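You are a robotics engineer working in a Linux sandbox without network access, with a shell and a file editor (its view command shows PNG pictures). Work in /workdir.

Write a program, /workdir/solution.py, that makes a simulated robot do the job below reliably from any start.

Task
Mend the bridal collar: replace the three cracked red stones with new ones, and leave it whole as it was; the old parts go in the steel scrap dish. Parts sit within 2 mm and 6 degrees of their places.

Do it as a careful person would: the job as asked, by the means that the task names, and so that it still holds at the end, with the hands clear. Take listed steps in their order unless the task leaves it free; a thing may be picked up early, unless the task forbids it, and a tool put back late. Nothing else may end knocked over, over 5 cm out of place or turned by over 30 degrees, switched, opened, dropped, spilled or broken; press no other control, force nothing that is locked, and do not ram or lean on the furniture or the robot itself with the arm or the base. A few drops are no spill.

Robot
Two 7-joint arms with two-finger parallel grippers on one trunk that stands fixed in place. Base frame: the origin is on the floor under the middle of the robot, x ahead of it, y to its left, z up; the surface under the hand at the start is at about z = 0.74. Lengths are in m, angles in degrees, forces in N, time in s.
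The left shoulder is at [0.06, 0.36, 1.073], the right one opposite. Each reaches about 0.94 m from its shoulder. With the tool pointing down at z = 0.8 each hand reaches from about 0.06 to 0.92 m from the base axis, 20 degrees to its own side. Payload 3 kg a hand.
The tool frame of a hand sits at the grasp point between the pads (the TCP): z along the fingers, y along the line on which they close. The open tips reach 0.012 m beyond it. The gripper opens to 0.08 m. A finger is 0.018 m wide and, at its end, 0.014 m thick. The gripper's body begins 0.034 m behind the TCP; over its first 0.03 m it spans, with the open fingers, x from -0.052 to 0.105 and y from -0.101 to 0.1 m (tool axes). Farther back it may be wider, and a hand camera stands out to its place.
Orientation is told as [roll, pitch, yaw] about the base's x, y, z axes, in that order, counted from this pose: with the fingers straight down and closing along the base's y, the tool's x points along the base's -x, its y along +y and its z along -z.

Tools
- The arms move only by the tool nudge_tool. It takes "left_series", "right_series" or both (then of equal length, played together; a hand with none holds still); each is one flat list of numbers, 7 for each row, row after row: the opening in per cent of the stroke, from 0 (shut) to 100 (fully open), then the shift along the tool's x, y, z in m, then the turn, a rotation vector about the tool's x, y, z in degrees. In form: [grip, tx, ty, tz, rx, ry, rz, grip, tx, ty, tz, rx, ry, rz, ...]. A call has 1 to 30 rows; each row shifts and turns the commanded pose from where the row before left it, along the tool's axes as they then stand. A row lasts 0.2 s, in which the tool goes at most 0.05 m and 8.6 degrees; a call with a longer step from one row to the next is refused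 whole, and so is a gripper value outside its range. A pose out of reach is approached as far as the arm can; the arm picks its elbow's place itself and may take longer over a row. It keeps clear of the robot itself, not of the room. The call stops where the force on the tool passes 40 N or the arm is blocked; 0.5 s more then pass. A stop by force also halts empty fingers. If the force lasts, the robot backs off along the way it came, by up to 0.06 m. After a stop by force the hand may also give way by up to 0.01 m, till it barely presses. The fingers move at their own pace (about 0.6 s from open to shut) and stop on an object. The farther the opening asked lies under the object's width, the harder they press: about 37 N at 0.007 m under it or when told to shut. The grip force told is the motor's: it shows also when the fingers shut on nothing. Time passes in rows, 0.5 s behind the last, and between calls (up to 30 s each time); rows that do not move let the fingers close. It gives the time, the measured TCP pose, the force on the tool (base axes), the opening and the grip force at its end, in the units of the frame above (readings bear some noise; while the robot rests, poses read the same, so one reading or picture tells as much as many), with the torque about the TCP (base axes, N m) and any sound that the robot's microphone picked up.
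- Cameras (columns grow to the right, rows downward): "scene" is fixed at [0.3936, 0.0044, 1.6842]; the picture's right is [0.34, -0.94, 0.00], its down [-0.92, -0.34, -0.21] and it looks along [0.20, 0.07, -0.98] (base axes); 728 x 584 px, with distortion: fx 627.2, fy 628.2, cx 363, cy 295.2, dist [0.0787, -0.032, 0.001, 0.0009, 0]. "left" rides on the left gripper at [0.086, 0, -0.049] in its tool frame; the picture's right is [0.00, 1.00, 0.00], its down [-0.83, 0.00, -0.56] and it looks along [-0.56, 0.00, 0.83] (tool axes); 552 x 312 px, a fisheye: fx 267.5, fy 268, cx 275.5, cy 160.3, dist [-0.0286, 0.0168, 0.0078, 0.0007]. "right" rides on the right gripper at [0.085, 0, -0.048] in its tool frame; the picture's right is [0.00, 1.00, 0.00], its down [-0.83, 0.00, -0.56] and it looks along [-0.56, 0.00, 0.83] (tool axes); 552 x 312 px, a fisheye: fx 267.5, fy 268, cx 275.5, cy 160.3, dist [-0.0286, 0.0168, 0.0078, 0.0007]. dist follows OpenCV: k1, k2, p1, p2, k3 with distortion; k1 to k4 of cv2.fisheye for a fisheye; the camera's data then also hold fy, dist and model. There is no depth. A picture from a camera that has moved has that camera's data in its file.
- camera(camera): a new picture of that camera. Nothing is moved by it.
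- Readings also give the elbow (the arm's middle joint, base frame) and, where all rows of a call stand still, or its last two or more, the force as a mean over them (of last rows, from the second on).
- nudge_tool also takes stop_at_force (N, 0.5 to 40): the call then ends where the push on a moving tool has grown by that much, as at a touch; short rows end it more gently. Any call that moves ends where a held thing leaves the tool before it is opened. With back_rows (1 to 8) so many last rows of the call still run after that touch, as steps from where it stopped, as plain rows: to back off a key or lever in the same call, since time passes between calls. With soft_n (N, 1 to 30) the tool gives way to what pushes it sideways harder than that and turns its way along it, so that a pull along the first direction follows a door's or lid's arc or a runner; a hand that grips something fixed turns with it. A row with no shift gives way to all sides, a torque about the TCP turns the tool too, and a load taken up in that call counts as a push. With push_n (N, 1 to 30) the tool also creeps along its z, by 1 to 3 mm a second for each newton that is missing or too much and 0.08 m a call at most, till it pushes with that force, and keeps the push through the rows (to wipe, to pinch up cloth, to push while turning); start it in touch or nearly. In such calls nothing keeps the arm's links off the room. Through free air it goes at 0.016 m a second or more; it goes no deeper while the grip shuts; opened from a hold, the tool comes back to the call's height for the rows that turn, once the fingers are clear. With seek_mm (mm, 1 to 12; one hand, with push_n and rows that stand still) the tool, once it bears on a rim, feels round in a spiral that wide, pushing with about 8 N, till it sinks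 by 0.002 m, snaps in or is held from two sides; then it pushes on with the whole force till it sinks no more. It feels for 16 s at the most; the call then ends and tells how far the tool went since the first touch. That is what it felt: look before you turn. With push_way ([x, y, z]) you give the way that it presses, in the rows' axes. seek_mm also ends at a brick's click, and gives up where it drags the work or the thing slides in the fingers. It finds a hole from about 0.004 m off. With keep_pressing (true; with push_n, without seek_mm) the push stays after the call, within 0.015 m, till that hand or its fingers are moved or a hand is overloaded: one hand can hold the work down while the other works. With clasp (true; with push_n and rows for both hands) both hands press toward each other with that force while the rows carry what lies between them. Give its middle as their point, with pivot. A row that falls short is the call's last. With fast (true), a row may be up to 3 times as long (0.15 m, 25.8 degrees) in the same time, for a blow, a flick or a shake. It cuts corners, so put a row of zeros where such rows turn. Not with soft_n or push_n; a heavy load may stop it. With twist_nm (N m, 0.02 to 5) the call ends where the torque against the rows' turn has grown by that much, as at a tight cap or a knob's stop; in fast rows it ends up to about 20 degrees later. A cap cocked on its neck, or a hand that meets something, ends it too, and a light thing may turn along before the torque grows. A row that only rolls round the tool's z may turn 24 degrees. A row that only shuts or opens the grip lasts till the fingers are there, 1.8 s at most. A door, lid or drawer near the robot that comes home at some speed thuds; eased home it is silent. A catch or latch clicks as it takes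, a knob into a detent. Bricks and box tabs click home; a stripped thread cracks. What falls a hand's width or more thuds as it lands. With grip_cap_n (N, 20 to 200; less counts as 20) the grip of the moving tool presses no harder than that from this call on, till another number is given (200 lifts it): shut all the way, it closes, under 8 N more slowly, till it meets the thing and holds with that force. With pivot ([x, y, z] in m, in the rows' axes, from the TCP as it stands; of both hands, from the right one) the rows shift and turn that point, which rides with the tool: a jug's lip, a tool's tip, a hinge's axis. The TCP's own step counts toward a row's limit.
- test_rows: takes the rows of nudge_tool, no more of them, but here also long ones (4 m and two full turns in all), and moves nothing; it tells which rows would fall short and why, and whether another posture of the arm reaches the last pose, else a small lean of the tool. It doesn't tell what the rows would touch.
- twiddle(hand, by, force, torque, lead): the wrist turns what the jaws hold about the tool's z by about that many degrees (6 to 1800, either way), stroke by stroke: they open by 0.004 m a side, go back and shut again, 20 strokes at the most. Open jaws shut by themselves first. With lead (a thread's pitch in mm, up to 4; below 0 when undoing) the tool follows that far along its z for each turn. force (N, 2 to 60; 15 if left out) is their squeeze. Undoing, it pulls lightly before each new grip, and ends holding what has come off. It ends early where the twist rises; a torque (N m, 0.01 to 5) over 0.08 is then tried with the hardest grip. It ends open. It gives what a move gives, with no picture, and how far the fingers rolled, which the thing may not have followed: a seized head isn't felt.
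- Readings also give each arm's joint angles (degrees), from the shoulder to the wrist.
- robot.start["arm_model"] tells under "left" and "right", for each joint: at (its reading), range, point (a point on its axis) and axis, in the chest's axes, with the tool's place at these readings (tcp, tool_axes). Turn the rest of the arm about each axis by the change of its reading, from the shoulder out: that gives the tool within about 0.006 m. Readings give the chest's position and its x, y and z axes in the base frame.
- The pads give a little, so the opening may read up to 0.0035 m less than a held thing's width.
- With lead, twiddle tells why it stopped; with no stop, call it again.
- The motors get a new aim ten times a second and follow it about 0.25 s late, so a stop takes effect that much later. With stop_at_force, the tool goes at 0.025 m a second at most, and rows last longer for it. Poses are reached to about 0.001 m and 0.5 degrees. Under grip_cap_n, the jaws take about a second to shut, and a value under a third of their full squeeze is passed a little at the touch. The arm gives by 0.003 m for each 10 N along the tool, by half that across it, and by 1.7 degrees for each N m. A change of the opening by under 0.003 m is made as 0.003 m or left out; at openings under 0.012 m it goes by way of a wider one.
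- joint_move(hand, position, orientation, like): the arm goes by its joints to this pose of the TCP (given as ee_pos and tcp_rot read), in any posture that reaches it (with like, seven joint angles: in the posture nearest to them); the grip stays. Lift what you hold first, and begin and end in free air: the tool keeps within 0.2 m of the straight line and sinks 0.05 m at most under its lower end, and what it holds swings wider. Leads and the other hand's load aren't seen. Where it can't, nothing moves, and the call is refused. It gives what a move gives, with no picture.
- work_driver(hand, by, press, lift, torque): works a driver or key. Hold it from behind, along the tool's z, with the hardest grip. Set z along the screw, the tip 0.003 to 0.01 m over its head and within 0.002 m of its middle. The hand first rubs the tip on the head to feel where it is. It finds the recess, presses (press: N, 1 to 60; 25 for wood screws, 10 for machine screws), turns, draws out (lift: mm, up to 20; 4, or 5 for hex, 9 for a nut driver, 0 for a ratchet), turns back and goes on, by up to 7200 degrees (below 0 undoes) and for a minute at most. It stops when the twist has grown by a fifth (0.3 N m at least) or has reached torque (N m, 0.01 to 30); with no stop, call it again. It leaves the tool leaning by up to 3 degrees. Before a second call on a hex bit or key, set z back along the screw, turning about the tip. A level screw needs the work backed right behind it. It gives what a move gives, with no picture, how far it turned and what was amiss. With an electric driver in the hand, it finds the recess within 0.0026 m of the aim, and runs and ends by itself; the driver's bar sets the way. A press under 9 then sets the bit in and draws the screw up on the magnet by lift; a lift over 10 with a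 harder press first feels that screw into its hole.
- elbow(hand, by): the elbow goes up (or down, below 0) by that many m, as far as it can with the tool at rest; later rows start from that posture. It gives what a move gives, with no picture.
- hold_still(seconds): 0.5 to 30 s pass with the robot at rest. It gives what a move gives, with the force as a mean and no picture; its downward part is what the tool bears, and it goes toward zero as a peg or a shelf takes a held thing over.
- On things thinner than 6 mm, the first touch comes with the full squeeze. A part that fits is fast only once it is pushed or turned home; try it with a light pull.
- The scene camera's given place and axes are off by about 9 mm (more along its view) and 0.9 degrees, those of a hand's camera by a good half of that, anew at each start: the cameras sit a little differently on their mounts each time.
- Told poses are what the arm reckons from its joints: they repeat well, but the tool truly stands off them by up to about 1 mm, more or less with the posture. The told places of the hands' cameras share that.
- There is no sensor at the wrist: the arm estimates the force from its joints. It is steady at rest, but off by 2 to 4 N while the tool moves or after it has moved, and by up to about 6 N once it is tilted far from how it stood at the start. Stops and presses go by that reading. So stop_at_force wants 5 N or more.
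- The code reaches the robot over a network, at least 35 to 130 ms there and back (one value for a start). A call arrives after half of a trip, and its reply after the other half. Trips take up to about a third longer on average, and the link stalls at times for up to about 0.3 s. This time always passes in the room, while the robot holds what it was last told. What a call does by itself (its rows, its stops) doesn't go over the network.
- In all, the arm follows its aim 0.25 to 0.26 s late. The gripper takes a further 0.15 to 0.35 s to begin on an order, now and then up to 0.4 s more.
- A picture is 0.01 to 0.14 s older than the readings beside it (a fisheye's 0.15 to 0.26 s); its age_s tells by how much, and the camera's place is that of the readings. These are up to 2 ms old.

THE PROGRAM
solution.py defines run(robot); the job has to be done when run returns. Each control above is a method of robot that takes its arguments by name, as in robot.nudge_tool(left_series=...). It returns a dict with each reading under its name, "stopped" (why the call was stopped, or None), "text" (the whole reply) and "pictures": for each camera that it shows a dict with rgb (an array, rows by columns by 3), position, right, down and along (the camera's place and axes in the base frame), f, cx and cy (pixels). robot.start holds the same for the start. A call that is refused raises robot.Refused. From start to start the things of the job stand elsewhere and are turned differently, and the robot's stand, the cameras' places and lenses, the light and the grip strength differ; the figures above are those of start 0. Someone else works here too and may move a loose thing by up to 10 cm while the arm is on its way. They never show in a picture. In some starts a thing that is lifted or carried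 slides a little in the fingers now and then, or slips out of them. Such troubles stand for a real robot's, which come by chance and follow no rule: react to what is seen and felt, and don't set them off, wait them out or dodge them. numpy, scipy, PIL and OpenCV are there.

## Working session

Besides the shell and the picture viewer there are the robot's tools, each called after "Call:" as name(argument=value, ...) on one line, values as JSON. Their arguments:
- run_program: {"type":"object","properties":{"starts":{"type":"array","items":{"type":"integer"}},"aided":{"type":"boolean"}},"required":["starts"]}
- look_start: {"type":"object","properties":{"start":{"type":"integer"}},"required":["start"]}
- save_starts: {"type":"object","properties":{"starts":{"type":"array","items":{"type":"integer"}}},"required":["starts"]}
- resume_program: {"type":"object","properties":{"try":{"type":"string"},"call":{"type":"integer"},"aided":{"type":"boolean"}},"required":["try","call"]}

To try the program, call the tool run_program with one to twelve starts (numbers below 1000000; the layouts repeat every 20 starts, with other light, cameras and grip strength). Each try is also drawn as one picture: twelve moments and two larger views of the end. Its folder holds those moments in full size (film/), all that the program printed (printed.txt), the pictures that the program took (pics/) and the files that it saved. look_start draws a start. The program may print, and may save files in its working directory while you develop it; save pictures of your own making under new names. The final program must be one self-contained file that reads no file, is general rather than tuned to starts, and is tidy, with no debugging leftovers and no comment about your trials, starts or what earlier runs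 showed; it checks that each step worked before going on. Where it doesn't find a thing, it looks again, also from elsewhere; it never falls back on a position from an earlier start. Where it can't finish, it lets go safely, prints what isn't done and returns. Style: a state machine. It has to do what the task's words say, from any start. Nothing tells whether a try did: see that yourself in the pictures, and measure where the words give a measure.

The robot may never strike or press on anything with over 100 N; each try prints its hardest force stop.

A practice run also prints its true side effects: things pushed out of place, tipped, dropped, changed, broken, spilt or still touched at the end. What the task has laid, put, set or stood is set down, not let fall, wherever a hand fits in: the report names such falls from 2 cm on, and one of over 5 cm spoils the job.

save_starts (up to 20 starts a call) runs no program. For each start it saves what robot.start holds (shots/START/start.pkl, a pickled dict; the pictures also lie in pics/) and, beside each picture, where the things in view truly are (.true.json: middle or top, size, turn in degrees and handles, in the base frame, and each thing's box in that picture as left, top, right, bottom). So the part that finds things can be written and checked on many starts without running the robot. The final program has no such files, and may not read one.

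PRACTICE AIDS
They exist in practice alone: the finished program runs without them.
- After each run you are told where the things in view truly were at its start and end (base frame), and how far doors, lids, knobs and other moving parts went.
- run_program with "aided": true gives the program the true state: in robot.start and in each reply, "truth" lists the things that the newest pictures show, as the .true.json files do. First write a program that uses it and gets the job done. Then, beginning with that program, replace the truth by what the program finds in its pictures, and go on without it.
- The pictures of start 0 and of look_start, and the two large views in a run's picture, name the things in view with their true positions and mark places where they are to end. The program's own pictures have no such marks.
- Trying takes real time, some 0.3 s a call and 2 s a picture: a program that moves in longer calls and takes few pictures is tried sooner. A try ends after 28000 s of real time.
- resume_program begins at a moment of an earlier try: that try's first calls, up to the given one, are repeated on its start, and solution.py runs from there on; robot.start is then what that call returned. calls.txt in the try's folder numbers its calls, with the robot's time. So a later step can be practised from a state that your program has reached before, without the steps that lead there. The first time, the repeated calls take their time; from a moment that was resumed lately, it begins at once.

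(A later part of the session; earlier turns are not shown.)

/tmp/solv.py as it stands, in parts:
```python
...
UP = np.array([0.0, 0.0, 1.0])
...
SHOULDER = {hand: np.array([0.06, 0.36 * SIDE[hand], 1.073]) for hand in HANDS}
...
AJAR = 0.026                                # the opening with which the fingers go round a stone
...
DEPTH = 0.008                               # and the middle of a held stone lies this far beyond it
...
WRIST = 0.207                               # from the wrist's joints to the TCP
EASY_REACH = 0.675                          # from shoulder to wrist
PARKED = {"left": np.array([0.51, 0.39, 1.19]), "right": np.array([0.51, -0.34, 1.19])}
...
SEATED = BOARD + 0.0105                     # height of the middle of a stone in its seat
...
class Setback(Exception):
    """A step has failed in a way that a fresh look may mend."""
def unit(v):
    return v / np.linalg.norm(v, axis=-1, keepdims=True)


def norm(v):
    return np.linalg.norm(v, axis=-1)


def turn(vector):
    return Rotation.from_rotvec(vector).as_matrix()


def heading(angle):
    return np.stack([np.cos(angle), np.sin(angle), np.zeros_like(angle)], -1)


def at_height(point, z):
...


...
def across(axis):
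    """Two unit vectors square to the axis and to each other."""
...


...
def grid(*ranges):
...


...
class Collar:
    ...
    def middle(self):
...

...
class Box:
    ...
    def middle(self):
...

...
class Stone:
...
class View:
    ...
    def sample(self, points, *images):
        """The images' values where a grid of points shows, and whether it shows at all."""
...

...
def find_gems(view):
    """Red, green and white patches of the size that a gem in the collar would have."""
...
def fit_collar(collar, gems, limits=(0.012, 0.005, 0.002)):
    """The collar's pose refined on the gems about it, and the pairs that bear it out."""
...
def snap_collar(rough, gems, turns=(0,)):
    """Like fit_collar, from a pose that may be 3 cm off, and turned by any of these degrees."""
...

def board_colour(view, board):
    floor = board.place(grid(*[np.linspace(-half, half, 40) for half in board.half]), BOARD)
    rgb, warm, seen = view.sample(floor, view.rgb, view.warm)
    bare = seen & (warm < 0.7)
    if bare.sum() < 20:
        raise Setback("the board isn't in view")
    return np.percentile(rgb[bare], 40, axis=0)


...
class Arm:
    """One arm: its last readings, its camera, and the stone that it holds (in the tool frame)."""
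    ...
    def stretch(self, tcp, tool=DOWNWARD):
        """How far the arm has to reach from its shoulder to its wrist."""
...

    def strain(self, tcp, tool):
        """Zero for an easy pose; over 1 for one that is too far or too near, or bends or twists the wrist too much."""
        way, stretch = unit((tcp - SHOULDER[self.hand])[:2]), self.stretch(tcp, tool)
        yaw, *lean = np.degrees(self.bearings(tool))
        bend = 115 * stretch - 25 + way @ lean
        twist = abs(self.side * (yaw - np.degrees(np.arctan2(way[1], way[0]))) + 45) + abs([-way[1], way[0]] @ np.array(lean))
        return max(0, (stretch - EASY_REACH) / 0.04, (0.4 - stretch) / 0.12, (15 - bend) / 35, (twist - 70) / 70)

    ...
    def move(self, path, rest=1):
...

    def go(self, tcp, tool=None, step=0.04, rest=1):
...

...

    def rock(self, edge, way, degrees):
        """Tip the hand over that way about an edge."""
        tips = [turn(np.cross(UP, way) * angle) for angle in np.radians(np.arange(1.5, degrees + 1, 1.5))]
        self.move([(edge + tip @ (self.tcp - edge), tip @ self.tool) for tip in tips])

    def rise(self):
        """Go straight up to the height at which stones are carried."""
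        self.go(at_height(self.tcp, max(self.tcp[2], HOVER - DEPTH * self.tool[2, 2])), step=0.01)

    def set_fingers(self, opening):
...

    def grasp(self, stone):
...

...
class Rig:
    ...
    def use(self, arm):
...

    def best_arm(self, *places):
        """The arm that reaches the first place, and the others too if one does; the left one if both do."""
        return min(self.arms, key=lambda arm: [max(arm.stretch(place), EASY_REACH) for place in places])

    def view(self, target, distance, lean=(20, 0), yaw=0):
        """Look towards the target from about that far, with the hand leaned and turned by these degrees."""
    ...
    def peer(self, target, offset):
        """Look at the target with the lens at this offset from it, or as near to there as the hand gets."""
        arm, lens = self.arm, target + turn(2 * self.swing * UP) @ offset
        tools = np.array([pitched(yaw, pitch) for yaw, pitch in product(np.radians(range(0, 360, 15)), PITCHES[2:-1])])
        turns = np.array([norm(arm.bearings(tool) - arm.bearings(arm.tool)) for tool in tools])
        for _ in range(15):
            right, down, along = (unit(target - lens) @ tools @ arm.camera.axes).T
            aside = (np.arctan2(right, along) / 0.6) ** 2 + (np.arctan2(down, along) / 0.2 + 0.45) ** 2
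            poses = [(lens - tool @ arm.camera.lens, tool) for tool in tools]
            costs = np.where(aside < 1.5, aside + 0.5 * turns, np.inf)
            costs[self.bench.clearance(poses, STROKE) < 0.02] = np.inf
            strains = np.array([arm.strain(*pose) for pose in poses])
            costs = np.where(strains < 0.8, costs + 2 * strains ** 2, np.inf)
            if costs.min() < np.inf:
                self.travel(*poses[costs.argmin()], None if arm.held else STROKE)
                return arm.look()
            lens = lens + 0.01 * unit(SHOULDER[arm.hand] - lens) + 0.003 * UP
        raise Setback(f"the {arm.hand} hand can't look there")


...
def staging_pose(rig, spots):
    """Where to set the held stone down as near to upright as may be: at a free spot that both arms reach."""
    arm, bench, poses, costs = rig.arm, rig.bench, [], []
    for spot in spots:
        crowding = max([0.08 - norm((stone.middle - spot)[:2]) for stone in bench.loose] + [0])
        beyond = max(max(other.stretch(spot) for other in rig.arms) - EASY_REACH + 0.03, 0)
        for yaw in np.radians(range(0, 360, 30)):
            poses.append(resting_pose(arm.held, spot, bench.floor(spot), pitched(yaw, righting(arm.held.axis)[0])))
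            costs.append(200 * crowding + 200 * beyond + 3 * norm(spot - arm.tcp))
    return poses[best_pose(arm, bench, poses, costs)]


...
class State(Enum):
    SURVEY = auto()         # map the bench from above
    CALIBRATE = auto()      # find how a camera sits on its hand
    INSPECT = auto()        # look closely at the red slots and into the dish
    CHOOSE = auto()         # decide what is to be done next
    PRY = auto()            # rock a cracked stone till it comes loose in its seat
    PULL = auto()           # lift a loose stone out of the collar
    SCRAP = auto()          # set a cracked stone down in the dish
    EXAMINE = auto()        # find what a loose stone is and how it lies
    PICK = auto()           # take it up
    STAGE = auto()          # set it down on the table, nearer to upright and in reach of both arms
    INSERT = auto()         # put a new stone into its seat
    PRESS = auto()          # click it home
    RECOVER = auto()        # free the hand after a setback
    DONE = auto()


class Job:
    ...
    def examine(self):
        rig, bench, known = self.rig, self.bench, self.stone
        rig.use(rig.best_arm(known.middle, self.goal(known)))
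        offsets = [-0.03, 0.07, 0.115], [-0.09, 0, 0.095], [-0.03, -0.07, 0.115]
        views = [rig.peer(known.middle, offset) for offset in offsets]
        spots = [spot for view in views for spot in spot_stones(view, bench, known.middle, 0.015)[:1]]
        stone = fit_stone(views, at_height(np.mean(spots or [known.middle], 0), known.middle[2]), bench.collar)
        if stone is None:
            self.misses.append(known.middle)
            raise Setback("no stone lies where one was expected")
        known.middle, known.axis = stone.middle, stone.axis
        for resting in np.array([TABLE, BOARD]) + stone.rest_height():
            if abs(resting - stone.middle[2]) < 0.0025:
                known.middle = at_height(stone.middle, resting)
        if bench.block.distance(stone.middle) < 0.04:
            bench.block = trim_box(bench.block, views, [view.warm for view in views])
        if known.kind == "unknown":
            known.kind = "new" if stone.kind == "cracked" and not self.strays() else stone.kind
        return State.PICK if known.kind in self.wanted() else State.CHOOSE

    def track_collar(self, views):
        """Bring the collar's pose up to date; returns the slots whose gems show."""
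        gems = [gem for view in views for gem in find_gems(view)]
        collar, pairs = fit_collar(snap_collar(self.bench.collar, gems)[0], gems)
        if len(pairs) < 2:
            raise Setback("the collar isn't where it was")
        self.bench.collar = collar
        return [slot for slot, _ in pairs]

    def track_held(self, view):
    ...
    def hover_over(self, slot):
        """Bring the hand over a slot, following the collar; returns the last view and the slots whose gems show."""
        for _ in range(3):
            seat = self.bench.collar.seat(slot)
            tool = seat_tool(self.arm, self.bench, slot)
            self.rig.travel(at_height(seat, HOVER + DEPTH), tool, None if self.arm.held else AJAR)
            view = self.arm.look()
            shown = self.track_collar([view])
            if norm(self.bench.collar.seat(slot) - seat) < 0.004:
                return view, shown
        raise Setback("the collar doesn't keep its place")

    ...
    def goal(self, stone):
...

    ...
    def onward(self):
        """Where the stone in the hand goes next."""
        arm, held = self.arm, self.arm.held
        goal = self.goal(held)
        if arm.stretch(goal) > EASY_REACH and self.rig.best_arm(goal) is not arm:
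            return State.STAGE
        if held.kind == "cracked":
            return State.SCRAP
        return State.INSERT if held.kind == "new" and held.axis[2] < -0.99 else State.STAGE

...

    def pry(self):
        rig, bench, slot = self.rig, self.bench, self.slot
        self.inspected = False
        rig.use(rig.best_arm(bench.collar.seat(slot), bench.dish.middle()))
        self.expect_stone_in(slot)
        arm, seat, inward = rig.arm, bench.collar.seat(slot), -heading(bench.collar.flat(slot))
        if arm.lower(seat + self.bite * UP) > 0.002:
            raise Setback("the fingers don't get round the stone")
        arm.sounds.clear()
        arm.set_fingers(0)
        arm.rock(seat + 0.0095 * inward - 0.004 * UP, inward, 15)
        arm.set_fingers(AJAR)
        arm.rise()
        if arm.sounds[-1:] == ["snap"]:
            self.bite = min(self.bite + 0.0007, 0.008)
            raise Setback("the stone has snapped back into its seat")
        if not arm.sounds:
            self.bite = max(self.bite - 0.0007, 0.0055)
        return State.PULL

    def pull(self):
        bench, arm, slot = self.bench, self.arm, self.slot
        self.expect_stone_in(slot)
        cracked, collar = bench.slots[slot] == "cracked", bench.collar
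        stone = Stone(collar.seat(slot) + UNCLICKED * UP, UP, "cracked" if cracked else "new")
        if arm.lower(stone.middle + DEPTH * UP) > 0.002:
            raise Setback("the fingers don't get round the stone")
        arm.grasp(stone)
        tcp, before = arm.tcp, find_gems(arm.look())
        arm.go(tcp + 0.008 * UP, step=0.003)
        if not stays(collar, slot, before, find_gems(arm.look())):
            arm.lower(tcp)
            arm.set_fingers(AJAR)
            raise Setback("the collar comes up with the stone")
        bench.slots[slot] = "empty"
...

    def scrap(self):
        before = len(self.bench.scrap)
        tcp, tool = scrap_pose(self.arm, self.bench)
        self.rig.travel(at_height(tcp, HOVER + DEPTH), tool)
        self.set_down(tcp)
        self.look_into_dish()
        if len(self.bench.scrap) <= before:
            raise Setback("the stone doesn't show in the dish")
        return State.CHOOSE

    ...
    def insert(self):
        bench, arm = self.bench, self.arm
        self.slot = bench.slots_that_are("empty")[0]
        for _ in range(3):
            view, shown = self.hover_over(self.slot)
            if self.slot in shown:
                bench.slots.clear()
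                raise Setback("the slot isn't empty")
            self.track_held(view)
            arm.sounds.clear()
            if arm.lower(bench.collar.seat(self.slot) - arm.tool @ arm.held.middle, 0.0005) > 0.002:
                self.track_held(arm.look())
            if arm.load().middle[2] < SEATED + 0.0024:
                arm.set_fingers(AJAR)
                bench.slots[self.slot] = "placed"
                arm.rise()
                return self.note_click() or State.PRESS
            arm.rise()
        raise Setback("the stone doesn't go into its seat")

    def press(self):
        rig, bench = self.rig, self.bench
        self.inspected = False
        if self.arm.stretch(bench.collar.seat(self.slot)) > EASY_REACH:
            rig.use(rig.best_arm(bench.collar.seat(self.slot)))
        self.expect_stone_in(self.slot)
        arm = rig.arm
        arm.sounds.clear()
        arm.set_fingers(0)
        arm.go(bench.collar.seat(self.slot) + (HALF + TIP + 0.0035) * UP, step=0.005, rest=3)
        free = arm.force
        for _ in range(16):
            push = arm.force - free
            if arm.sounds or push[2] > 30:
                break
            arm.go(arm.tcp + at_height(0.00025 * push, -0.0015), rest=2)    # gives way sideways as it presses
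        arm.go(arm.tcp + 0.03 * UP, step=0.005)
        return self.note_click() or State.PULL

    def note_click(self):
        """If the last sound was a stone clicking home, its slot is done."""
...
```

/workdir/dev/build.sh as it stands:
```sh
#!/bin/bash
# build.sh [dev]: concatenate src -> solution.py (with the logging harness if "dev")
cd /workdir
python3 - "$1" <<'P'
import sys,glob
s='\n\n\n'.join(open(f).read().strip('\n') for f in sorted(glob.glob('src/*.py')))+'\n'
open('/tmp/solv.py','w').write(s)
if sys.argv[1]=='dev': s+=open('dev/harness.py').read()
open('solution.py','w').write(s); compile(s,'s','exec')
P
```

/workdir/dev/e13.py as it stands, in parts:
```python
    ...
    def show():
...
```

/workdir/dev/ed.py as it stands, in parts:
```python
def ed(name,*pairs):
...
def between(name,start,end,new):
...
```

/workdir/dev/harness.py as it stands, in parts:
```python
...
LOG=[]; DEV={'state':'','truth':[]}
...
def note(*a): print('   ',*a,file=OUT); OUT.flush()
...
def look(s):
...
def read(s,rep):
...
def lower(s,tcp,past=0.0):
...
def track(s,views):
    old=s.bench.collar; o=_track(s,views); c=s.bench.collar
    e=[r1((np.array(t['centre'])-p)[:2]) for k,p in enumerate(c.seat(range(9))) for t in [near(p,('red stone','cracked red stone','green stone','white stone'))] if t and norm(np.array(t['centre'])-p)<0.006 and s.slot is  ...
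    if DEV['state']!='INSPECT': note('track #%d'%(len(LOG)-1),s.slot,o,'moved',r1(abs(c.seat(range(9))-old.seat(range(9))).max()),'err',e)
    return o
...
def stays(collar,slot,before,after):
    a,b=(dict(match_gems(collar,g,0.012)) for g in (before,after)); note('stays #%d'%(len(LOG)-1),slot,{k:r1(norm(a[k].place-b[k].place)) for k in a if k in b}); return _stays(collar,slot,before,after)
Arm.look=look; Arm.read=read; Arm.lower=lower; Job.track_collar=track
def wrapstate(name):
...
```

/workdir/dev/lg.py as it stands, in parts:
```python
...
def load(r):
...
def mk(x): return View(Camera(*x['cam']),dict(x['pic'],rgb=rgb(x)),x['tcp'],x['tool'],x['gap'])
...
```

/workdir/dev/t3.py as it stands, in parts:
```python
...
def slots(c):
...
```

View /workdir/v/m.png

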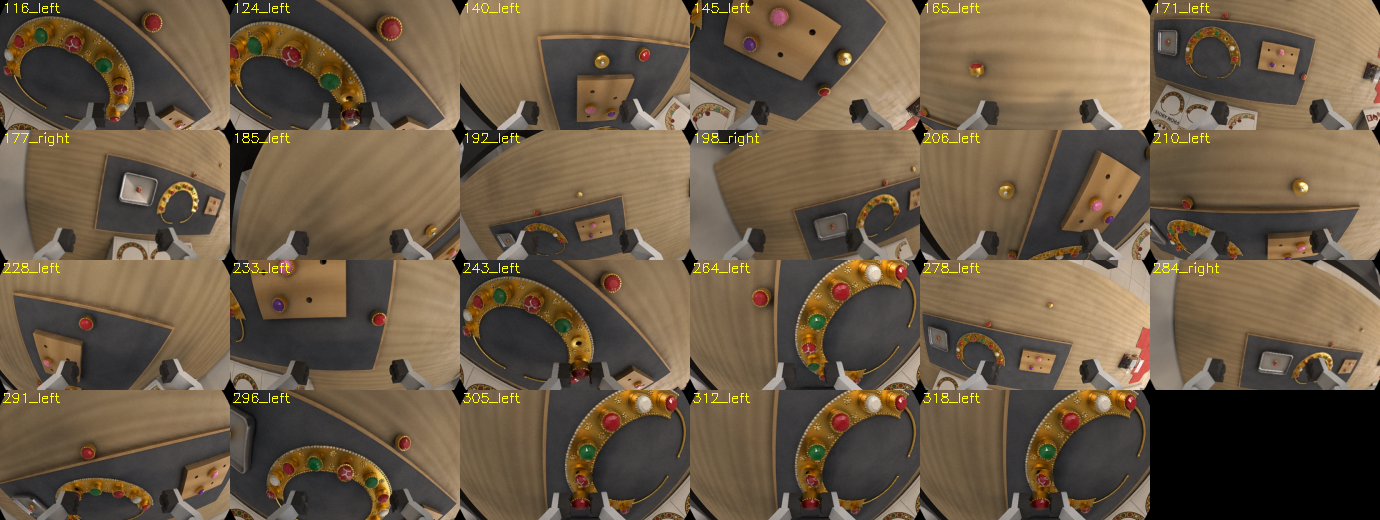

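```bash
cd /workdir && python3 dev/pm.py 028_start109 262 420 1 6
```

```text
51
```

View /workdir/v/m.png

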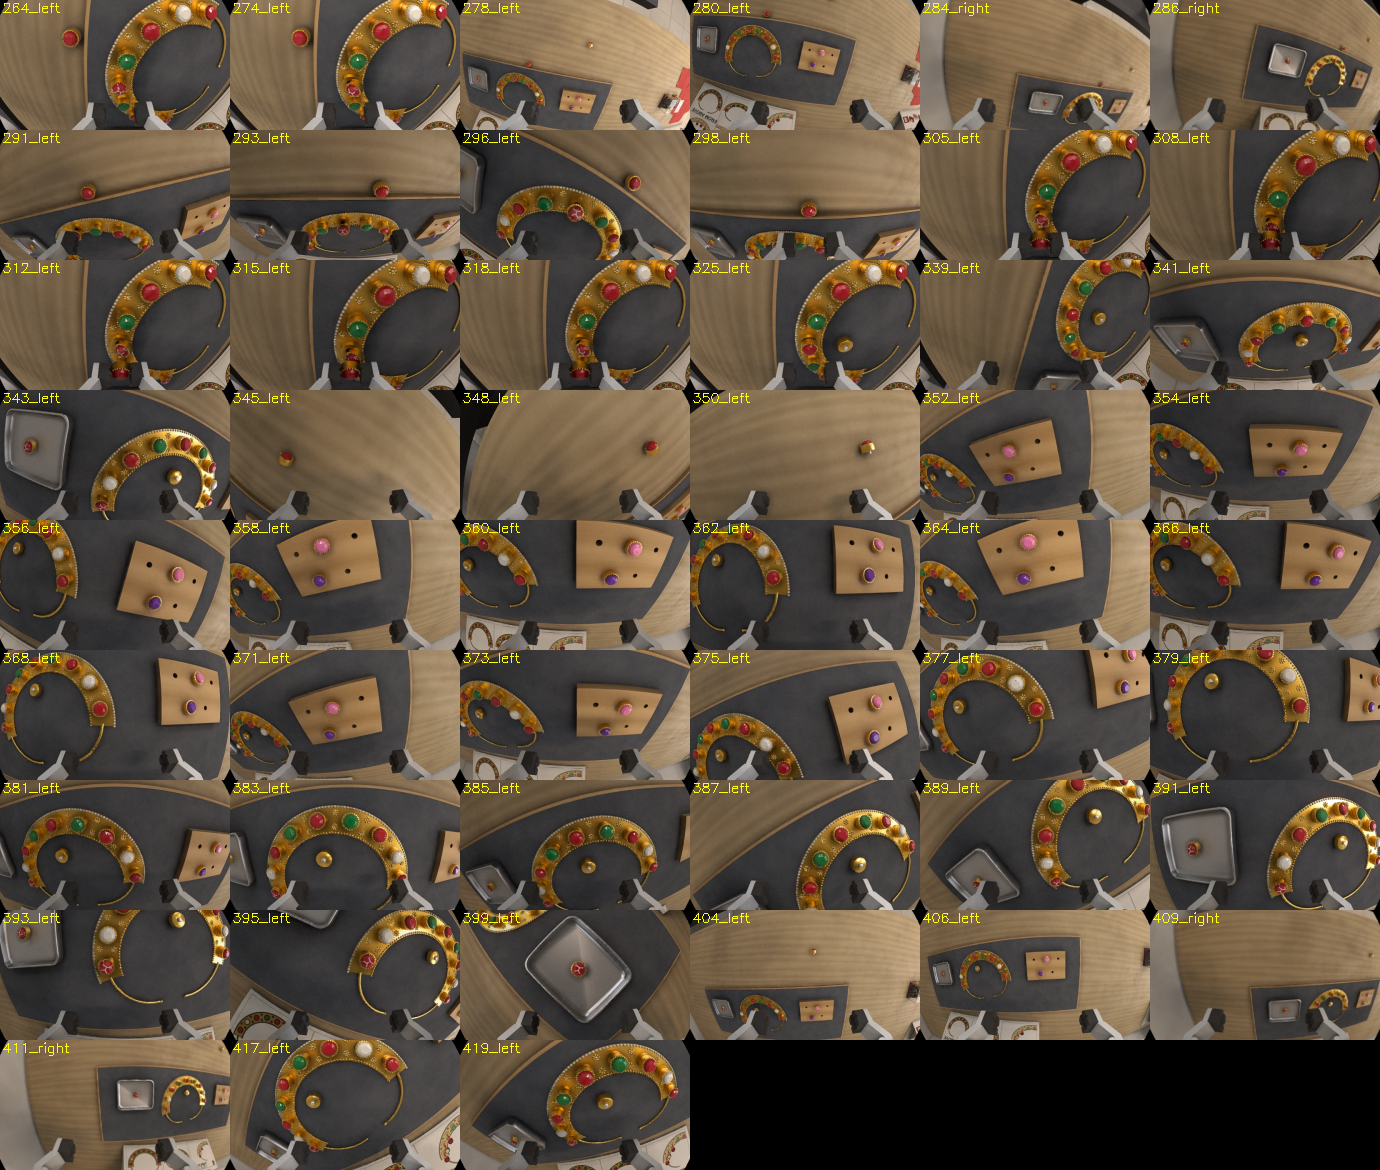

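```bash
cd /workdir/dev && cat ed.py && cat > /tmp/e.py <<'E'
from ed import *
between('d','    def pry(self):','    def scrap(self):','''    def pry(self):
        rig, bench, slot = self.rig, self.bench, self.slot
        self.inspected = False
        rig.use(rig.best_arm(bench.collar.seat(slot), bench.dish.middle()))
        self.expect_stone_in(slot)
        arm, seat, inward = rig.arm, bench.collar.seat(slot), -heading(bench.collar.flat(slot))
        if arm.lower(seat + self.bite * UP) > 0.002:
            raise Setback("the fingers don't get round the stone")
        arm.sounds.clear()
        arm.grasp(Stone(seat, UP, "cracked" if bench.slots[slot] == "cracked" else "new"))
        arm.rock(seat + 0.0095 * inward - 0.004 * UP, inward, 15)
        return State.PULL

    def pull(self):
        bench, arm = self.bench, self.arm
        tcp, before = arm.tcp, find_gems(arm.look())
        arm.go(tcp - 0.008 * arm.tool[:, 2], step=0.003)
        if not stays(bench.collar, self.slot, before, find_gems(arm.look())):
            arm.go(tcp, step=0.002)
            arm.set_fingers(AJAR)
            self.bite = np.clip(self.bite + (0.0007 if arm.sounds else -0.0007), 0.0055, 0.008)
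            raise Setback("the collar comes up with the stone")
        bench.slots[self.slot] = "empty"
        self.pulled.add(self.slot)
        arm.rise()
        return self.onward() if arm.held.kind == "cracked" else State.STAGE

    def expect_stone_in(self, slot):
        if not shows_red(self.hover_over(slot), self.bench.collar.seat(slot)):
            self.bench.slots[slot] = "empty"
            self.pulled.add(slot)
            raise Setback(f"no stone shows in slot {slot}")

''')
ed('d','''            view, shown = self.hover_over(self.slot)
            if self.slot in shown:
''','''            view = self.hover_over(self.slot)
            if shows_red(view, bench.collar.seat(self.slot)):
''','''following the collar; returns the last view and the slots whose gems show."""''','''following the collar; returns the view from there."""''',
'''            shown = self.track_collar([view])
''','''            self.track_collar([view])
''','return view, shown','return view',
'''pose up to date; returns the slots whose gems show."""''','''pose up to date."""''',
'''        self.bench.collar = collar
        return [slot for slot, _ in pairs]
''','''        self.bench.collar = collar
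''','return self.note_click() or State.PULL','return self.note_click() or State.PRY',
'''    PRY = auto()            # rock a cracked stone till it comes loose in its seat
    PULL = auto()           # lift a loose stone out of the collar''','''    PRY = auto()            # take a stone in the collar, and rock it till it comes loose
    PULL = auto()           # lift it out of its seat''',
'if arm.stretch(goal) > EASY_REACH and self.rig.best_arm(goal) is not arm:','if arm.unease(goal) and self.rig.best_arm(goal) is not arm:',
'if self.arm.stretch(bench.collar.seat(self.slot)) > EASY_REACH:','if self.arm.unease(bench.collar.seat(self.slot)):',
'''        rig.use(rig.best_arm(known.middle, self.goal(known)))
''','''        self.misses.append(known.middle)
        rig.use(rig.best_arm(known.middle, self.goal(known)))
''','''            self.misses.append(known.middle)
            raise Setback("no stone lies where one was expected")
''','''            raise Setback("no stone lies where one was expected")
        self.misses.pop()
''')
ed('b','''def board_colour(view, board):''','''def shows_red(view, seat):
    """Whether a red gem shows over this seat, be it tilted."""
    top = seat + 0.005 * UP
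    flat = grid(*[np.linspace(-0.011, 0.011, 45)] * 2)
    red, seen = view.sample(top + flat @ across(unit(top - view.at)), view.red)
    return ((red > 0.27) & seen)[norm(flat) < 0.011].mean() > 0.05


def board_colour(view, board):''')
ed('a','EASY_REACH = 0.675                          # from shoulder to wrist','NEAR_REACH, EASY_REACH = 0.33, 0.675        # from shoulder to wrist')
ed('c','''    def strain(self, tcp, tool):''','''    def unease(self, place, margin=0.0):
        """By how much a place is too far or too near to work at with ease."""
        return max(self.stretch(place) - EASY_REACH + margin, NEAR_REACH + 3 * margin - self.stretch(place), 0)

    def strain(self, tcp, tool):''',
'[max(arm.stretch(place), EASY_REACH) for place in places]','[arm.unease(place) for place in places]',
'''            lens = lens + 0.01 * unit(SHOULDER[arm.hand] - lens) + 0.003 * UP
''','''            outward = unit(at_height(lens - SHOULDER[arm.hand], 0))
            lens = lens + 0.01 * np.sign(0.45 - arm.stretch(lens)) * outward + 0.003 * UP
''',
'''        beyond = max(max(other.stretch(spot) for other in rig.arms) - EASY_REACH + 0.03, 0)
''','''        unease = max(other.unease(spot, 0.03) for other in rig.arms)
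''','200 * crowding + 200 * beyond','200 * crowding + 200 * unease')
E
PYTHONDONTWRITEBYTECODE=1 python3 -c "import sys; sys.path.insert(0,'.'); exec(open('/tmp/e.py').read())" && cd .. && python3 - <<'E'
s=open('dev/harness.py').read()
s=s.replace("note('track #%d'%(len(LOG)-1),s.slot,o,","note('track #%d'%(len(LOG)-1),s.slot,")
s=s.replace("Arm.look=look;","""_red=shows_red
def shows_red(view,seat):
    top = seat + 0.005 * UP; flat = grid(*[np.linspace(-0.011, 0.011, 45)] * 2)
    red, seen = view.sample(top + flat @ across(unit(top - view.at)), view.red)
    note('red #%d'%(len(LOG)-1),round(((red > 0.27) & seen)[norm(flat) < 0.011].mean(),3)); return _red(view,seat)
Arm.look=look;""")
open('dev/harness.py','w').write(s)
E
dev/build.sh dev; cat dev/lg.py
```

```text
def ed(name,*pairs):
    import glob
    p=glob.glob('/workdir/src/'+name+'*')[0] if len(name)==1 else name
    s=open(p).read()
    for a,b in zip(pairs[::2],pairs[1::2]):
        assert s.count(a)==1,(s.count(a),a)
        s=s.replace(a,b)
    open(p,'w').write(s)
def between(name,start,end,new):
    import glob
    p=glob.glob('/workdir/src/'+name+'*')[0]; s=open(p).read()
    assert s.count(start)==1,start
    i=s.index(start); j=s.index(end,i+1) if end else len(s)
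    open(p,'w').write(s[:i]+new+s[j:])
import sys,pickle,numpy as np,cv2
sys.path.insert(0,'/tmp'); sys.path.insert(0,'/workdir/dev')
from solv import *
from data import mont,label
def load(r):
    L=pickle.load(open(r+'/log.pkl' if '/' in r else 'runs/'+r+'/log.pkl','rb'))
    return L
def rgb(x): return cv2.imdecode(x['jpg'],1)
def mk(x): return View(Camera(*x['cam']),dict(x['pic'],rgb=rgb(x)),x['tcp'],x['tool'],x['gap'])
if __name__=='__main__':
    L=load(sys.argv[1]); idx=eval(sys.argv[2]); cols=int(sys.argv[3]) if len(sys.argv)>3 else 3
    mont([label(rgb(L[i]),f"{i} {L[i]['state']} {L[i]['hand']}") for i in idx],cols)
```

```bash
cd /workdir && cat > dev/t_red.py <<'E'
import sys,glob; sys.path.insert(0,'/workdir/dev')
from lg import *
import collections
R=collections.defaultdict(list)
for r in sorted(glob.glob('runs/02[579]_*')):
    L=load(r)
    for i,x in enumerate(L):
        if x['state'] in('PRY','PULL','PRESS','INSERT') and abs(x['tcp'][2]-0.799)<0.003:
            v=mk(x); c=fit_collar(snap_collar(Collar(x['collar']),find_gems(v))[0],find_gems(v))[0]; seat=c.seat(x['slot'])
            top = seat + 0.005 * UP; flat = grid(*[np.linspace(-0.011, 0.011, 45)] * 2)
            red, seen = v.sample(top + flat @ across(unit(top - v.at)), v.red)
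            R[x['state']].append((round(float(((red > 0.27) & seen)[norm(flat) < 0.011].mean()),3),r[5:],i))
for k in R:
    a=sorted(R[k]); print(k,len(a),a[:4],a[-4:])
E
python3 dev/t_red.py
```

```text
PRY 38 [(0.226, '027_start3', 114), (0.232, '027_start3', 89), (0.237, '027_start3', 33), (0.257, '025_start16', 53)] [(0.322, '027_start5', 67), (0.323, '025_start16', 78), (0.323, '027_start6', 55), (0.327, '027_start4', 63)]
PULL 29 [(0.193, '027_start3', 115), (0.237, '027_start3', 56), (0.246, '027_start3', 34), (0.257, '025_start2', 34)] [(0.325, '027_start6', 56), (0.33, '027_start5', 73), (0.332, '027_start4', 64), (0.333, '025_start16', 94)]
INSERT 29 [(0.0, '025_start1', 61), (0.0, '025_start1', 72), (0.0, '025_start16', 76), (0.0, '025_start16', 110)] [(0.012, '027_start5', 54), (0.014, '029_start109', 47), (0.227, '027_start3', 73), (0.23, '027_start3', 98)]
PRESS 27 [(0.3, '027_start3', 43), (0.325, '025_start1', 51), (0.328, '025_start16', 77), (0.329, '025_start16', 47)] [(0.382, '025_start16', 111), (0.383, '027_start4', 73), (0.383, '029_start109', 78), (0.387, '027_start6', 73)]
```

Call:
run_program(starts=[11,12,14], aided=true)

```text
start 11: the program ran to its end; ended at 726 s after 526 calls; force stops 0; side effects: none; picture: runs/030_start11/film.png
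truly, at the start (base frame, m): bridal collar middle [0.714, 0.029, 0.752], turned -99.0 degrees; red stone middle [0.744, 0.114, 0.76], turned -99.0 degrees; white stone middle [0.71, 0.111, 0.76], turned -99.0 degrees; red stone middle [0.559, 0.353, 0.757], turned 153.0 degrees; green stone middle [0.658, 0.071, 0.76], turned -99.0 degrees; red stone middle [0.712, 0.359, 0.757], turned -106.0 degrees; green stone middle [0.648, 0.006, 0.76], turned -99.0 degrees; red stone middle [0.661, -0.024, 0.76], turned -99.0 degrees; white stone middle [0.686, -0.048, 0.76], turned -99.0 degrees; red stone middle [0.685, 0.323, 0.757], turned -111.0 degrees; cracked red stone middle [0.68, 0.096, 0.76], turned -99.0 degrees; cracked red stone middle [0.646, 0.04, 0.76], turned -99.0 degrees; cracked red stone middle [0.717, -0.06, 0.76], turned -99.0 degrees; dish top [0.645, -0.155, 0.753], turned -90.0 degrees; pink stone middle [0.625, 0.255, 0.765], turned 90.0 degrees; purple stone middle [0.665, 0.237, 0.765], turned 90.0 degrees
truly, at the end (base frame, m): bridal collar middle [0.718, 0.03, 0.752], turned -99.0 degrees; red stone middle [0.748, 0.114, 0.76], turned -99.0 degrees; white stone middle [0.715, 0.112, 0.76], turned -99.0 degrees; red stone middle [0.685, 0.098, 0.76], turned 173.0 degrees; green stone middle [0.662, 0.073, 0.76], turned -99.0 degrees; red stone middle [0.719, -0.059, 0.76], turned 65.0 degrees; green stone middle [0.651, 0.008, 0.76], turned -99.0 degrees; red stone middle [0.664, -0.023, 0.76], turned -99.0 degrees; white stone middle [0.688, -0.046, 0.76], turned -99.0 degrees; red stone middle [0.65, 0.042, 0.76], turned -100.0 degrees; cracked red stone middle [0.645, -0.182, 0.761], turned 179.0 degrees; cracked red stone middle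 [0.646, -0.155, 0.761], turned -78.0 degrees; cracked red stone middle [0.645, -0.128, 0.761], turned 112.0 degrees; dish top [0.646, -0.155, 0.753], turned -90.0 degrees
Pull: the collar comes up with the stone.
Pull: the collar comes up with the stone.
Pull: the collar comes up with the stone.
Pull: the collar comes up with the stone.
Pull: the collar comes up with the stone.
Pull: the collar comes up with the stone.
The collar is mended, and the cracked stones are in the dish.

start 12: the program ran to its end; ended at 480 s after 345 calls; force stops 0; side effects: none; picture: runs/030_start12/film.png
truly, at the start (base frame, m): bridal collar middle [0.681, -0.076, 0.752], turned -93.0 degrees; red stone middle [0.701, 0.012, 0.76], turned -93.0 degrees; white stone middle [0.668, 0.006, 0.76], turned -93.0 degrees; red stone middle [0.605, 0.28, 0.748], turned 151.0 degrees; green stone middle [0.62, -0.04, 0.76], turned -93.0 degrees; red stone middle [0.719, 0.226, 0.757], turned -113.0 degrees; green stone middle [0.617, -0.106, 0.76], turned -93.0 degrees; red stone middle [0.634, -0.135, 0.76], turned -93.0 degrees; white stone middle [0.661, -0.155, 0.76], turned -93.0 degrees; red stone middle [0.626, 0.228, 0.757], turned -61.0 degrees; cracked red stone middle [0.64, -0.012, 0.76], turned -93.0 degrees; cracked red stone middle [0.612, -0.072, 0.76], turned -93.0 degrees; cracked red stone middle [0.693, -0.164, 0.76], turned -93.0 degrees; dish top [0.648, -0.259, 0.753], turned -89.0 degrees; purple stone middle [0.659, 0.133, 0.765], turned 91.0 degrees; steel scrap dish middle [0.648, -0.259, 0.758], turned -89.0 degrees
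truly, at the end (base frame, m): bridal collar middle [0.687, -0.074, 0.752], turned -92.0 degrees; red stone middle [0.707, 0.013, 0.76], turned -92.0 degrees; white stone middle [0.674, 0.007, 0.76], turned -92.0 degrees; red stone middle [0.646, -0.011, 0.76], turned -91.0 degrees; green stone middle [0.627, -0.038, 0.76], turned -92.0 degrees; red stone middle [0.726, 0.226, 0.757], turned -110.0 degrees; green stone middle [0.624, -0.104, 0.76], turned -92.0 degrees; red stone middle [0.641, -0.133, 0.76], turned -92.0 degrees; white stone middle [0.668, -0.154, 0.76], turned -92.0 degrees; red stone middle [0.633, 0.229, 0.757], turned -63.0 degrees; cracked red stone middle [0.652, -0.285, 0.761], turned -29.0 degrees; cracked red stone middle [0.619, -0.071, 0.761], turned -94.0 degrees; cracked red stone middle [0.7, -0.163, 0.76], turned -92.0 degrees; dish top [0.651, -0.259, 0.753], turned -89.0 degrees
Pull: the collar comes up with the stone.
Pull: the collar comes up with the stone.
Pull: the collar comes up with the stone.
Pry: the fingers don't get round the stone.
Pull: the collar comes up with the stone.
Pull: the collar comes up with the stone.
Pull: the collar comes up with the stone.
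Not done: 1 of 3 cracked stones are in the dish; slots still to be mended: {4: 'cracked', 8: 'cracked'}.

start 14: the program ran to its end; ended at 571 s after 396 calls; force stops 0; side effects: none; picture: runs/030_start14/film.png
truly, at the start (base frame, m): bridal collar middle [0.756, 0.043, 0.752], turned -87.0 degrees; red stone middle [0.768, 0.132, 0.76], turned -87.0 degrees; white stone middle [0.736, 0.123, 0.76], turned -87.0 degrees; red stone middle [0.598, 0.341, 0.749], turned 117.0 degrees; green stone middle [0.692, 0.073, 0.76], turned -87.0 degrees; red stone middle [0.636, 0.35, 0.757], turned -13.0 degrees; green stone middle [0.696, 0.007, 0.76], turned -87.0 degrees; red stone middle [0.716, -0.02, 0.76], turned -87.0 degrees; white stone middle [0.744, -0.038, 0.76], turned -87.0 degrees; red stone middle [0.744, 0.333, 0.757], turned 43.0 degrees; cracked red stone middle [0.709, 0.102, 0.76], turned -87.0 degrees; cracked red stone middle [0.688, 0.04, 0.76], turned -87.0 degrees; cracked red stone middle [0.777, -0.043, 0.76], turned -87.0 degrees; dish top [0.695, -0.155, 0.753], turned -90.0 degrees; pink stone middle [0.675, 0.255, 0.765], turned 90.0 degrees; purple stone middle [0.715, 0.237, 0.765], turned 90.0 degrees
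truly, at the end (base frame, m): bridal collar middle [0.756, 0.037, 0.752], turned -89.0 degrees; red stone middle [0.771, 0.126, 0.76], turned -89.0 degrees; white stone middle [0.739, 0.118, 0.76], turned -89.0 degrees; red stone middle [0.711, 0.098, 0.76], turned 68.0 degrees; green stone middle [0.693, 0.07, 0.76], turned -89.0 degrees; red stone middle [0.687, 0.037, 0.76], turned -102.0 degrees; green stone middle [0.694, 0.004, 0.76], turned -89.0 degrees; red stone middle [0.713, -0.024, 0.76], turned -89.0 degrees; white stone middle [0.741, -0.043, 0.76], turned -89.0 degrees; red stone middle [0.773, -0.05, 0.76], turned -36.0 degrees; cracked red stone middle [0.694, -0.182, 0.761], turned -172.0 degrees; cracked red stone middle [0.695, -0.155, 0.761], turned -90.0 degrees; cracked red stone middle [0.695, -0.126, 0.761], turned 30.0 degrees; dish top [0.695, -0.155, 0.753], turned -90.0 degrees
Pull: the collar comes up with the stone.
The collar is mended, and the cracked stones are in the dish.
```

```bash
cd /workdir && for s in 11 12 14; do echo == $s; grep -A7 "^PRY" runs/030_start$s/out.txt | grep -E "^PRY|lower|heard|stays|stopped|SETB" | sed -E 's/yaw\/lean.*//; s/lower (left|right) \[[^]]*, ([0-9.]+)\]/z \2/; s/ +/ /g' | tr '\n' ' ' | sed 's/PRY t/\nPRY t/g'; done
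```

```text
== 11

PRY t=107.2 #33 right  z 766.3 off [-0.4, -0.2, 0.3]   125.7 ['heard: pop'] [679.5, 94.0, 769.5] [-1.6, -0.4, -1.8] gap 0.0168  stays #35 2 {4: 0.5} 
PRY t=229.6 #47 left  z 766.3 off [0.2, 0.2, 0.0]   249.2 ['heard: pop'] [648.6, 39.1, 768.4] [1.2, -2.0, 1.6] gap 0.0171  stays #49 4 {6: 5.0, 7: 6.0} 
PRY t=269.3 #54 left  z 767.0 off [0.0, -0.4, -0.2]   stays #56 4 {6: 5.1, 7: 5.8}  !! SETBACK PULL the collar comes up with the stone #56 
PRY t=307.1 #61 left  z 766.3 off [-0.3, 0.5, 0.3]   stays #63 4 {6: 6.2, 7: 7.3}  !! SETBACK PULL the collar comes up with the stone #63 
PRY t=345.6 #68 left  z 765.6 off [0.2, 0.7, -0.1]   stays #70 4 {6: 5.4, 7: 6.5}  !! SETBACK PULL the collar comes up with the stone #70 
PRY t=384.2 #75 left  z 765.0 off [0.2, 0.3, 0.1]   stays #77 4 {6: 5.2, 7: 6.2}  !! SETBACK PULL the collar comes up with the stone #77 
PRY t=423.3 #82 left  z 765.0 off [0.0, -0.4, -0.1]   stays #84 4 {6: 0.6, 7: 0.6} 
PRY t=508.5 #92 left  z 765.0 off [0.6, -0.2, 0.0]   527.4 ['heard: pop'] [719.7, -58.0, 767.3] [-0.1, -0.7, 2.2] gap 0.0168  stays #94 8 {6: 2.3} 
PRY t=546.3 #99 left  z 765.7 off [0.4, 0.2, -0.6]   stays #101 8 {6: 0.3, 7: 0.4} == 12

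PRY t=114.6 #33 right  z 766.3 off [-0.0, -0.0, 0.3]   127.4 ['heard: pop'] [641.4, -15.1, 769.4] [0.1, -0.5, 2.9] gap 0.0168  stays #35 2 {4: 0.5} 
PRY t=205.8 #43 left  z 766.3 off [0.4, 0.1, 0.0]   227.3 ['heard: pop'] [615.4, -72.1, 768.7] [-1.1, -0.4, 4.9] gap 0.0168  stays #45 4 {6: 4.7} 
PRY t=248.0 #50 left  z 767.0 off [-0.1, 0.9, 0.4]   stays #52 4 {6: 4.8}  !! SETBACK PULL the collar comes up with the stone #52 
PRY t=290.6 #57 left  z 766.3 off [0.6, -0.1, -0.8]   stays #59 4 {6: 5.6}  !! SETBACK PULL the collar comes up with the stone #59 
PRY t=332.8 #64 left  347.1 [] stopped in row 7 (right hand): the force on the tool changed by as much as [615.4, -72.7, 780.8] [-0.7, 1.6, 2.2] gap 0.026  z 765.6 off [0.9, 0.3, 15.2]   !! SETBACK 
PRY the fingers don't get round the stone #64 
PRY t=362.4 #69 left  z 765.6 off [-0.2, -1.0, 0.7]   stays #71 4 {6: 5.2}  !! SETBACK PULL the collar comes up with the stone #71 
PRY t=404.9 #76 left  z 765.0 off [-0.5, -0.3, 0.2]   stays #78 4 {6: 4.7} 
PRY t=447.1 #83 left  z 765.0 off [-0.2, -0.3, -1.0]   stays #85 4 {6: 4.2}  !! SETBACK PULL the collar comes up with the stone #85 == 14

PRY t=112.0 #33 right  z 766.3 off [0.1, 0.1, -0.8]   129.0 ['heard: pop'] [708.9, 103.5, 765.6] [-0.32, -0.43, -0.02] gap 0.0169  stays #35 2 {4: 6.1} 
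PRY t=151.0 #40 right  z 767.0 off [0.2, 0.2, 0.7]   stays #42 2 {4: 0.1} 
PRY t=308.0 #58 left  z 767.0 off [-1.1, -0.6, 0.0]   328.8 ['heard: pop'] [691.8, 38.0, 769.5] [-0.1, -0.3, 0.9] gap 0.0166  stays #60 4 {6: 0.5} 
PRY t=396.5 #68 left  z 767.0 off [0.4, -0.7, -0.1]   414.7 ['heard: pop'] [779.2, -46.5, 766.9] [0.8, 0.32, 0.33] gap 0.0169  stays #70 8 {6: 0.5} 
```

```bash
cd /workdir/dev && cat > /tmp/e.py <<'E'
from ed import *
between('c','    def rock(self','    def rise(self)','''    def rock(self, edge, way, degrees, lift=0.0):
        """Tip the hand over that way about an edge, which rises meanwhile by the lift."""
        shares = np.linspace(0, 1, 11)[1:]
        tips = [turn(np.cross(UP, way) * np.radians(degrees) * share) for share in shares]
        self.move([(edge + share * lift * UP + tip @ (self.tcp - edge), tip @ self.tool)
                   for share, tip in zip(shares, tips)])

''')
ed('d','''        arm.rock(seat + 0.0095 * inward - 0.004 * UP, inward, 15)
''','''        arm.rock(seat + 0.0095 * inward - 0.004 * UP, inward, 15)
        arm.rock(arm.load().middle - 0.006 * UP, -inward, 15, lift=0.004)     # a tilted peg jams in its hole
''','''        tcp, before = arm.tcp, find_gems(arm.look())
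        arm.go(tcp - 0.008 * arm.tool[:, 2], step=0.003)
''','''        before = find_gems(arm.look())
        arm.go(arm.tcp + 0.008 * UP, step=0.003)
''','''            arm.go(tcp, step=0.002)
''','''            arm.lower(at_height(arm.tcp, SEATED + DEPTH))
''')
ed('b','.mean() > 0.05','.mean() > 0.07')
E
python3 -c "import sys; sys.path.insert(0,'.'); exec(open('/tmp/e.py').read())" && cd .. && dev/build.sh dev
cat > dev/p.sh <<'E'
#!/bin/bash
# p.sh RUN : pry summary
for d in /workdir/runs/$1*; do echo; echo "== $d"; awk '/^[A-Z]/{on=($1=="PRY"||$1=="PULL")} on' $d/out.txt | grep -E "^PRY|lower|heard|stays|stopped|SETB" | sed -E 's/yaw\/lean.*//; s/lower (left|right) \[[^]]*, ([0-9.]+)\]/z \2/; s/stopped in row.*as much as w?/STOP/; s/ +/ /g; s/SETBACK PRY/SETBACK pry/' | tr '\n' ' ' | sed 's/PRY t/\nPRY t/g'; done
E
chmod +x dev/p.sh
```

```text
(no output)
```

Call:
run_program(starts=[11,12,14], aided=true)

```text
start 11: the program ran to its end; ended at 492 s after 355 calls; force stops 0; side effects: none; picture: runs/031_start11/film.png
truly, at the start (base frame, m): bridal collar middle [0.714, 0.029, 0.752], turned -99.0 degrees; red stone middle [0.744, 0.114, 0.76], turned -99.0 degrees; white stone middle [0.71, 0.111, 0.76], turned -99.0 degrees; red stone middle [0.559, 0.353, 0.757], turned 153.0 degrees; green stone middle [0.658, 0.071, 0.76], turned -99.0 degrees; red stone middle [0.712, 0.359, 0.757], turned -106.0 degrees; green stone middle [0.648, 0.006, 0.76], turned -99.0 degrees; red stone middle [0.661, -0.024, 0.76], turned -99.0 degrees; white stone middle [0.686, -0.048, 0.76], turned -99.0 degrees; red stone middle [0.685, 0.323, 0.757], turned -111.0 degrees; cracked red stone middle [0.68, 0.096, 0.76], turned -99.0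 degrees; cracked red stone middle [0.646, 0.04, 0.76], turned -99.0 degrees; cracked red stone middle [0.717, -0.06, 0.76], turned -99.0 degrees; dish top [0.645, -0.155, 0.753], turned -90.0 degrees; pink stone middle [0.625, 0.255, 0.765], turned 90.0 degrees; purple stone middle [0.665, 0.237, 0.765], turned 90.0 degrees
truly, at the end (base frame, m): bridal collar middle [0.713, 0.031, 0.752], turned -99.0 degrees; red stone middle [0.743, 0.115, 0.76], turned -99.0 degrees; white stone middle [0.709, 0.113, 0.76], turned -99.0 degrees; red stone middle [0.679, 0.098, 0.76], turned 174.0 degrees; green stone middle [0.657, 0.073, 0.76], turned -99.0 degrees; red stone middle [0.715, -0.059, 0.76], turned 65.0 degrees; green stone middle [0.646, 0.008, 0.76], turned -99.0 degrees; red stone middle [0.66, -0.023, 0.76], turned -99.0 degrees; white stone middle [0.684, -0.046, 0.76], turned -99.0 degrees; red stone middle [0.645, 0.042, 0.76], turned -101.0 degrees; cracked red stone middle [0.645, -0.181, 0.761], turned 178.0 degrees; cracked red stone middle [0.645, -0.154, 0.761], turned -90.0 degrees; cracked red stone middle [0.645, -0.127, 0.761], turned 30.0 degrees; dish top [0.645, -0.155, 0.753], turned -90.0 degrees
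The collar is mended, and the cracked stones are in the dish.

start 12: the program ran to its end; ended at 586 s after 402 calls; force stops 0; side effects: none; picture: runs/031_start12/film.png
truly, at the start (base frame, m): bridal collar middle [0.681, -0.076, 0.752], turned -93.0 degrees; red stone middle [0.701, 0.012, 0.76], turned -93.0 degrees; white stone middle [0.668, 0.006, 0.76], turned -93.0 degrees; red stone middle [0.605, 0.28, 0.748], turned 151.0 degrees; green stone middle [0.62, -0.04, 0.76], turned -93.0 degrees; red stone middle [0.719, 0.226, 0.757], turned -113.0 degrees; green stone middle [0.617, -0.106, 0.76], turned -93.0 degrees; red stone middle [0.634, -0.135, 0.76], turned -93.0 degrees; white stone middle [0.661, -0.155, 0.76], turned -93.0 degrees; red stone middle [0.626, 0.228, 0.757], turned -61.0 degrees; cracked red stone middle [0.64, -0.012, 0.76], turned -93.0 degrees; cracked red stone middle [0.612, -0.072, 0.76], turned -93.0 degrees; cracked red stone middle [0.693, -0.164, 0.76], turned -93.0 degrees; dish top [0.648, -0.259, 0.753], turned -89.0 degrees; purple stone middle [0.659, 0.133, 0.765], turned 91.0 degrees; steel scrap dish middle [0.648, -0.259, 0.758], turned -89.0 degrees
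truly, at the end (base frame, m): bridal collar middle [0.68, -0.079, 0.752], turned -92.0 degrees; red stone middle [0.7, 0.009, 0.76], turned -92.0 degrees; white stone middle [0.667, 0.003, 0.76], turned -92.0 degrees; red stone middle [0.612, -0.076, 0.76], turned 149.0 degrees; green stone middle [0.619, -0.043, 0.76], turned -92.0 degrees; red stone middle [0.693, -0.167, 0.76], turned 65.0 degrees; green stone middle [0.617, -0.109, 0.76], turned -92.0 degrees; red stone middle [0.634, -0.138, 0.76], turned -92.0 degrees; white stone middle [0.661, -0.158, 0.76], turned -92.0 degrees; red stone middle [0.639, -0.016, 0.76], turned 66.0 degrees; cracked red stone middle [0.648, -0.287, 0.761], turned -29.0 degrees; cracked red stone middle [0.649, -0.259, 0.761], turned -88.0 degrees; cracked red stone middle [0.646, -0.231, 0.761], turned 33.0 degrees; dish top [0.648, -0.259, 0.753], turned -89.0 degrees
Pull: the collar comes up with the stone.
Pull: the collar comes up with the stone.
The collar is mended, and the cracked stones are in the dish.

start 14: the program ran to its end; ended at 578 s after 397 calls; force stops 0; side effects: none; picture: runs/031_start14/film.png
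truly, at the start (base frame, m): bridal collar middle [0.756, 0.043, 0.752], turned -87.0 degrees; red stone middle [0.768, 0.132, 0.76], turned -87.0 degrees; white stone middle [0.736, 0.123, 0.76], turned -87.0 degrees; red stone middle [0.598, 0.341, 0.749], turned 117.0 degrees; green stone middle [0.692, 0.073, 0.76], turned -87.0 degrees; red stone middle [0.636, 0.35, 0.757], turned -13.0 degrees; green stone middle [0.696, 0.007, 0.76], turned -87.0 degrees; red stone middle [0.716, -0.02, 0.76], turned -87.0 degrees; white stone middle [0.744, -0.038, 0.76], turned -87.0 degrees; red stone middle [0.744, 0.333, 0.757], turned 43.0 degrees; cracked red stone middle [0.709, 0.102, 0.76], turned -87.0 degrees; cracked red stone middle [0.688, 0.04, 0.76], turned -87.0 degrees; cracked red stone middle [0.777, -0.043, 0.76], turned -87.0 degrees; dish top [0.695, -0.155, 0.753], turned -90.0 degrees; pink stone middle [0.675, 0.255, 0.765], turned 90.0 degrees; purple stone middle [0.715, 0.237, 0.765], turned 90.0 degrees
truly, at the end (base frame, m): bridal collar middle [0.749, 0.043, 0.752], turned -89.0 degrees; red stone middle [0.764, 0.132, 0.76], turned -89.0 degrees; white stone middle [0.731, 0.124, 0.76], turned -89.0 degrees; red stone middle [0.704, 0.104, 0.76], turned 66.0 degrees; green stone middle [0.686, 0.076, 0.76], turned -89.0 degrees; red stone middle [0.681, 0.043, 0.76], turned -102.0 degrees; green stone middle [0.688, 0.01, 0.76], turned -89.0 degrees; red stone middle [0.706, -0.018, 0.76], turned -89.0 degrees; white stone middle [0.734, -0.037, 0.76], turned -89.0 degrees; red stone middle [0.767, -0.044, 0.76], turned -34.0 degrees; cracked red stone middle [0.694, -0.182, 0.761], turned -170.0 degrees; cracked red stone middle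 [0.695, -0.152, 0.761], turned -89.0 degrees; cracked red stone middle [0.694, -0.125, 0.761], turned 30.0 degrees; dish top [0.695, -0.155, 0.753], turned -90.0 degrees
Pull: the collar comes up with the stone.
The collar is mended, and the cracked stones are in the dish.
```

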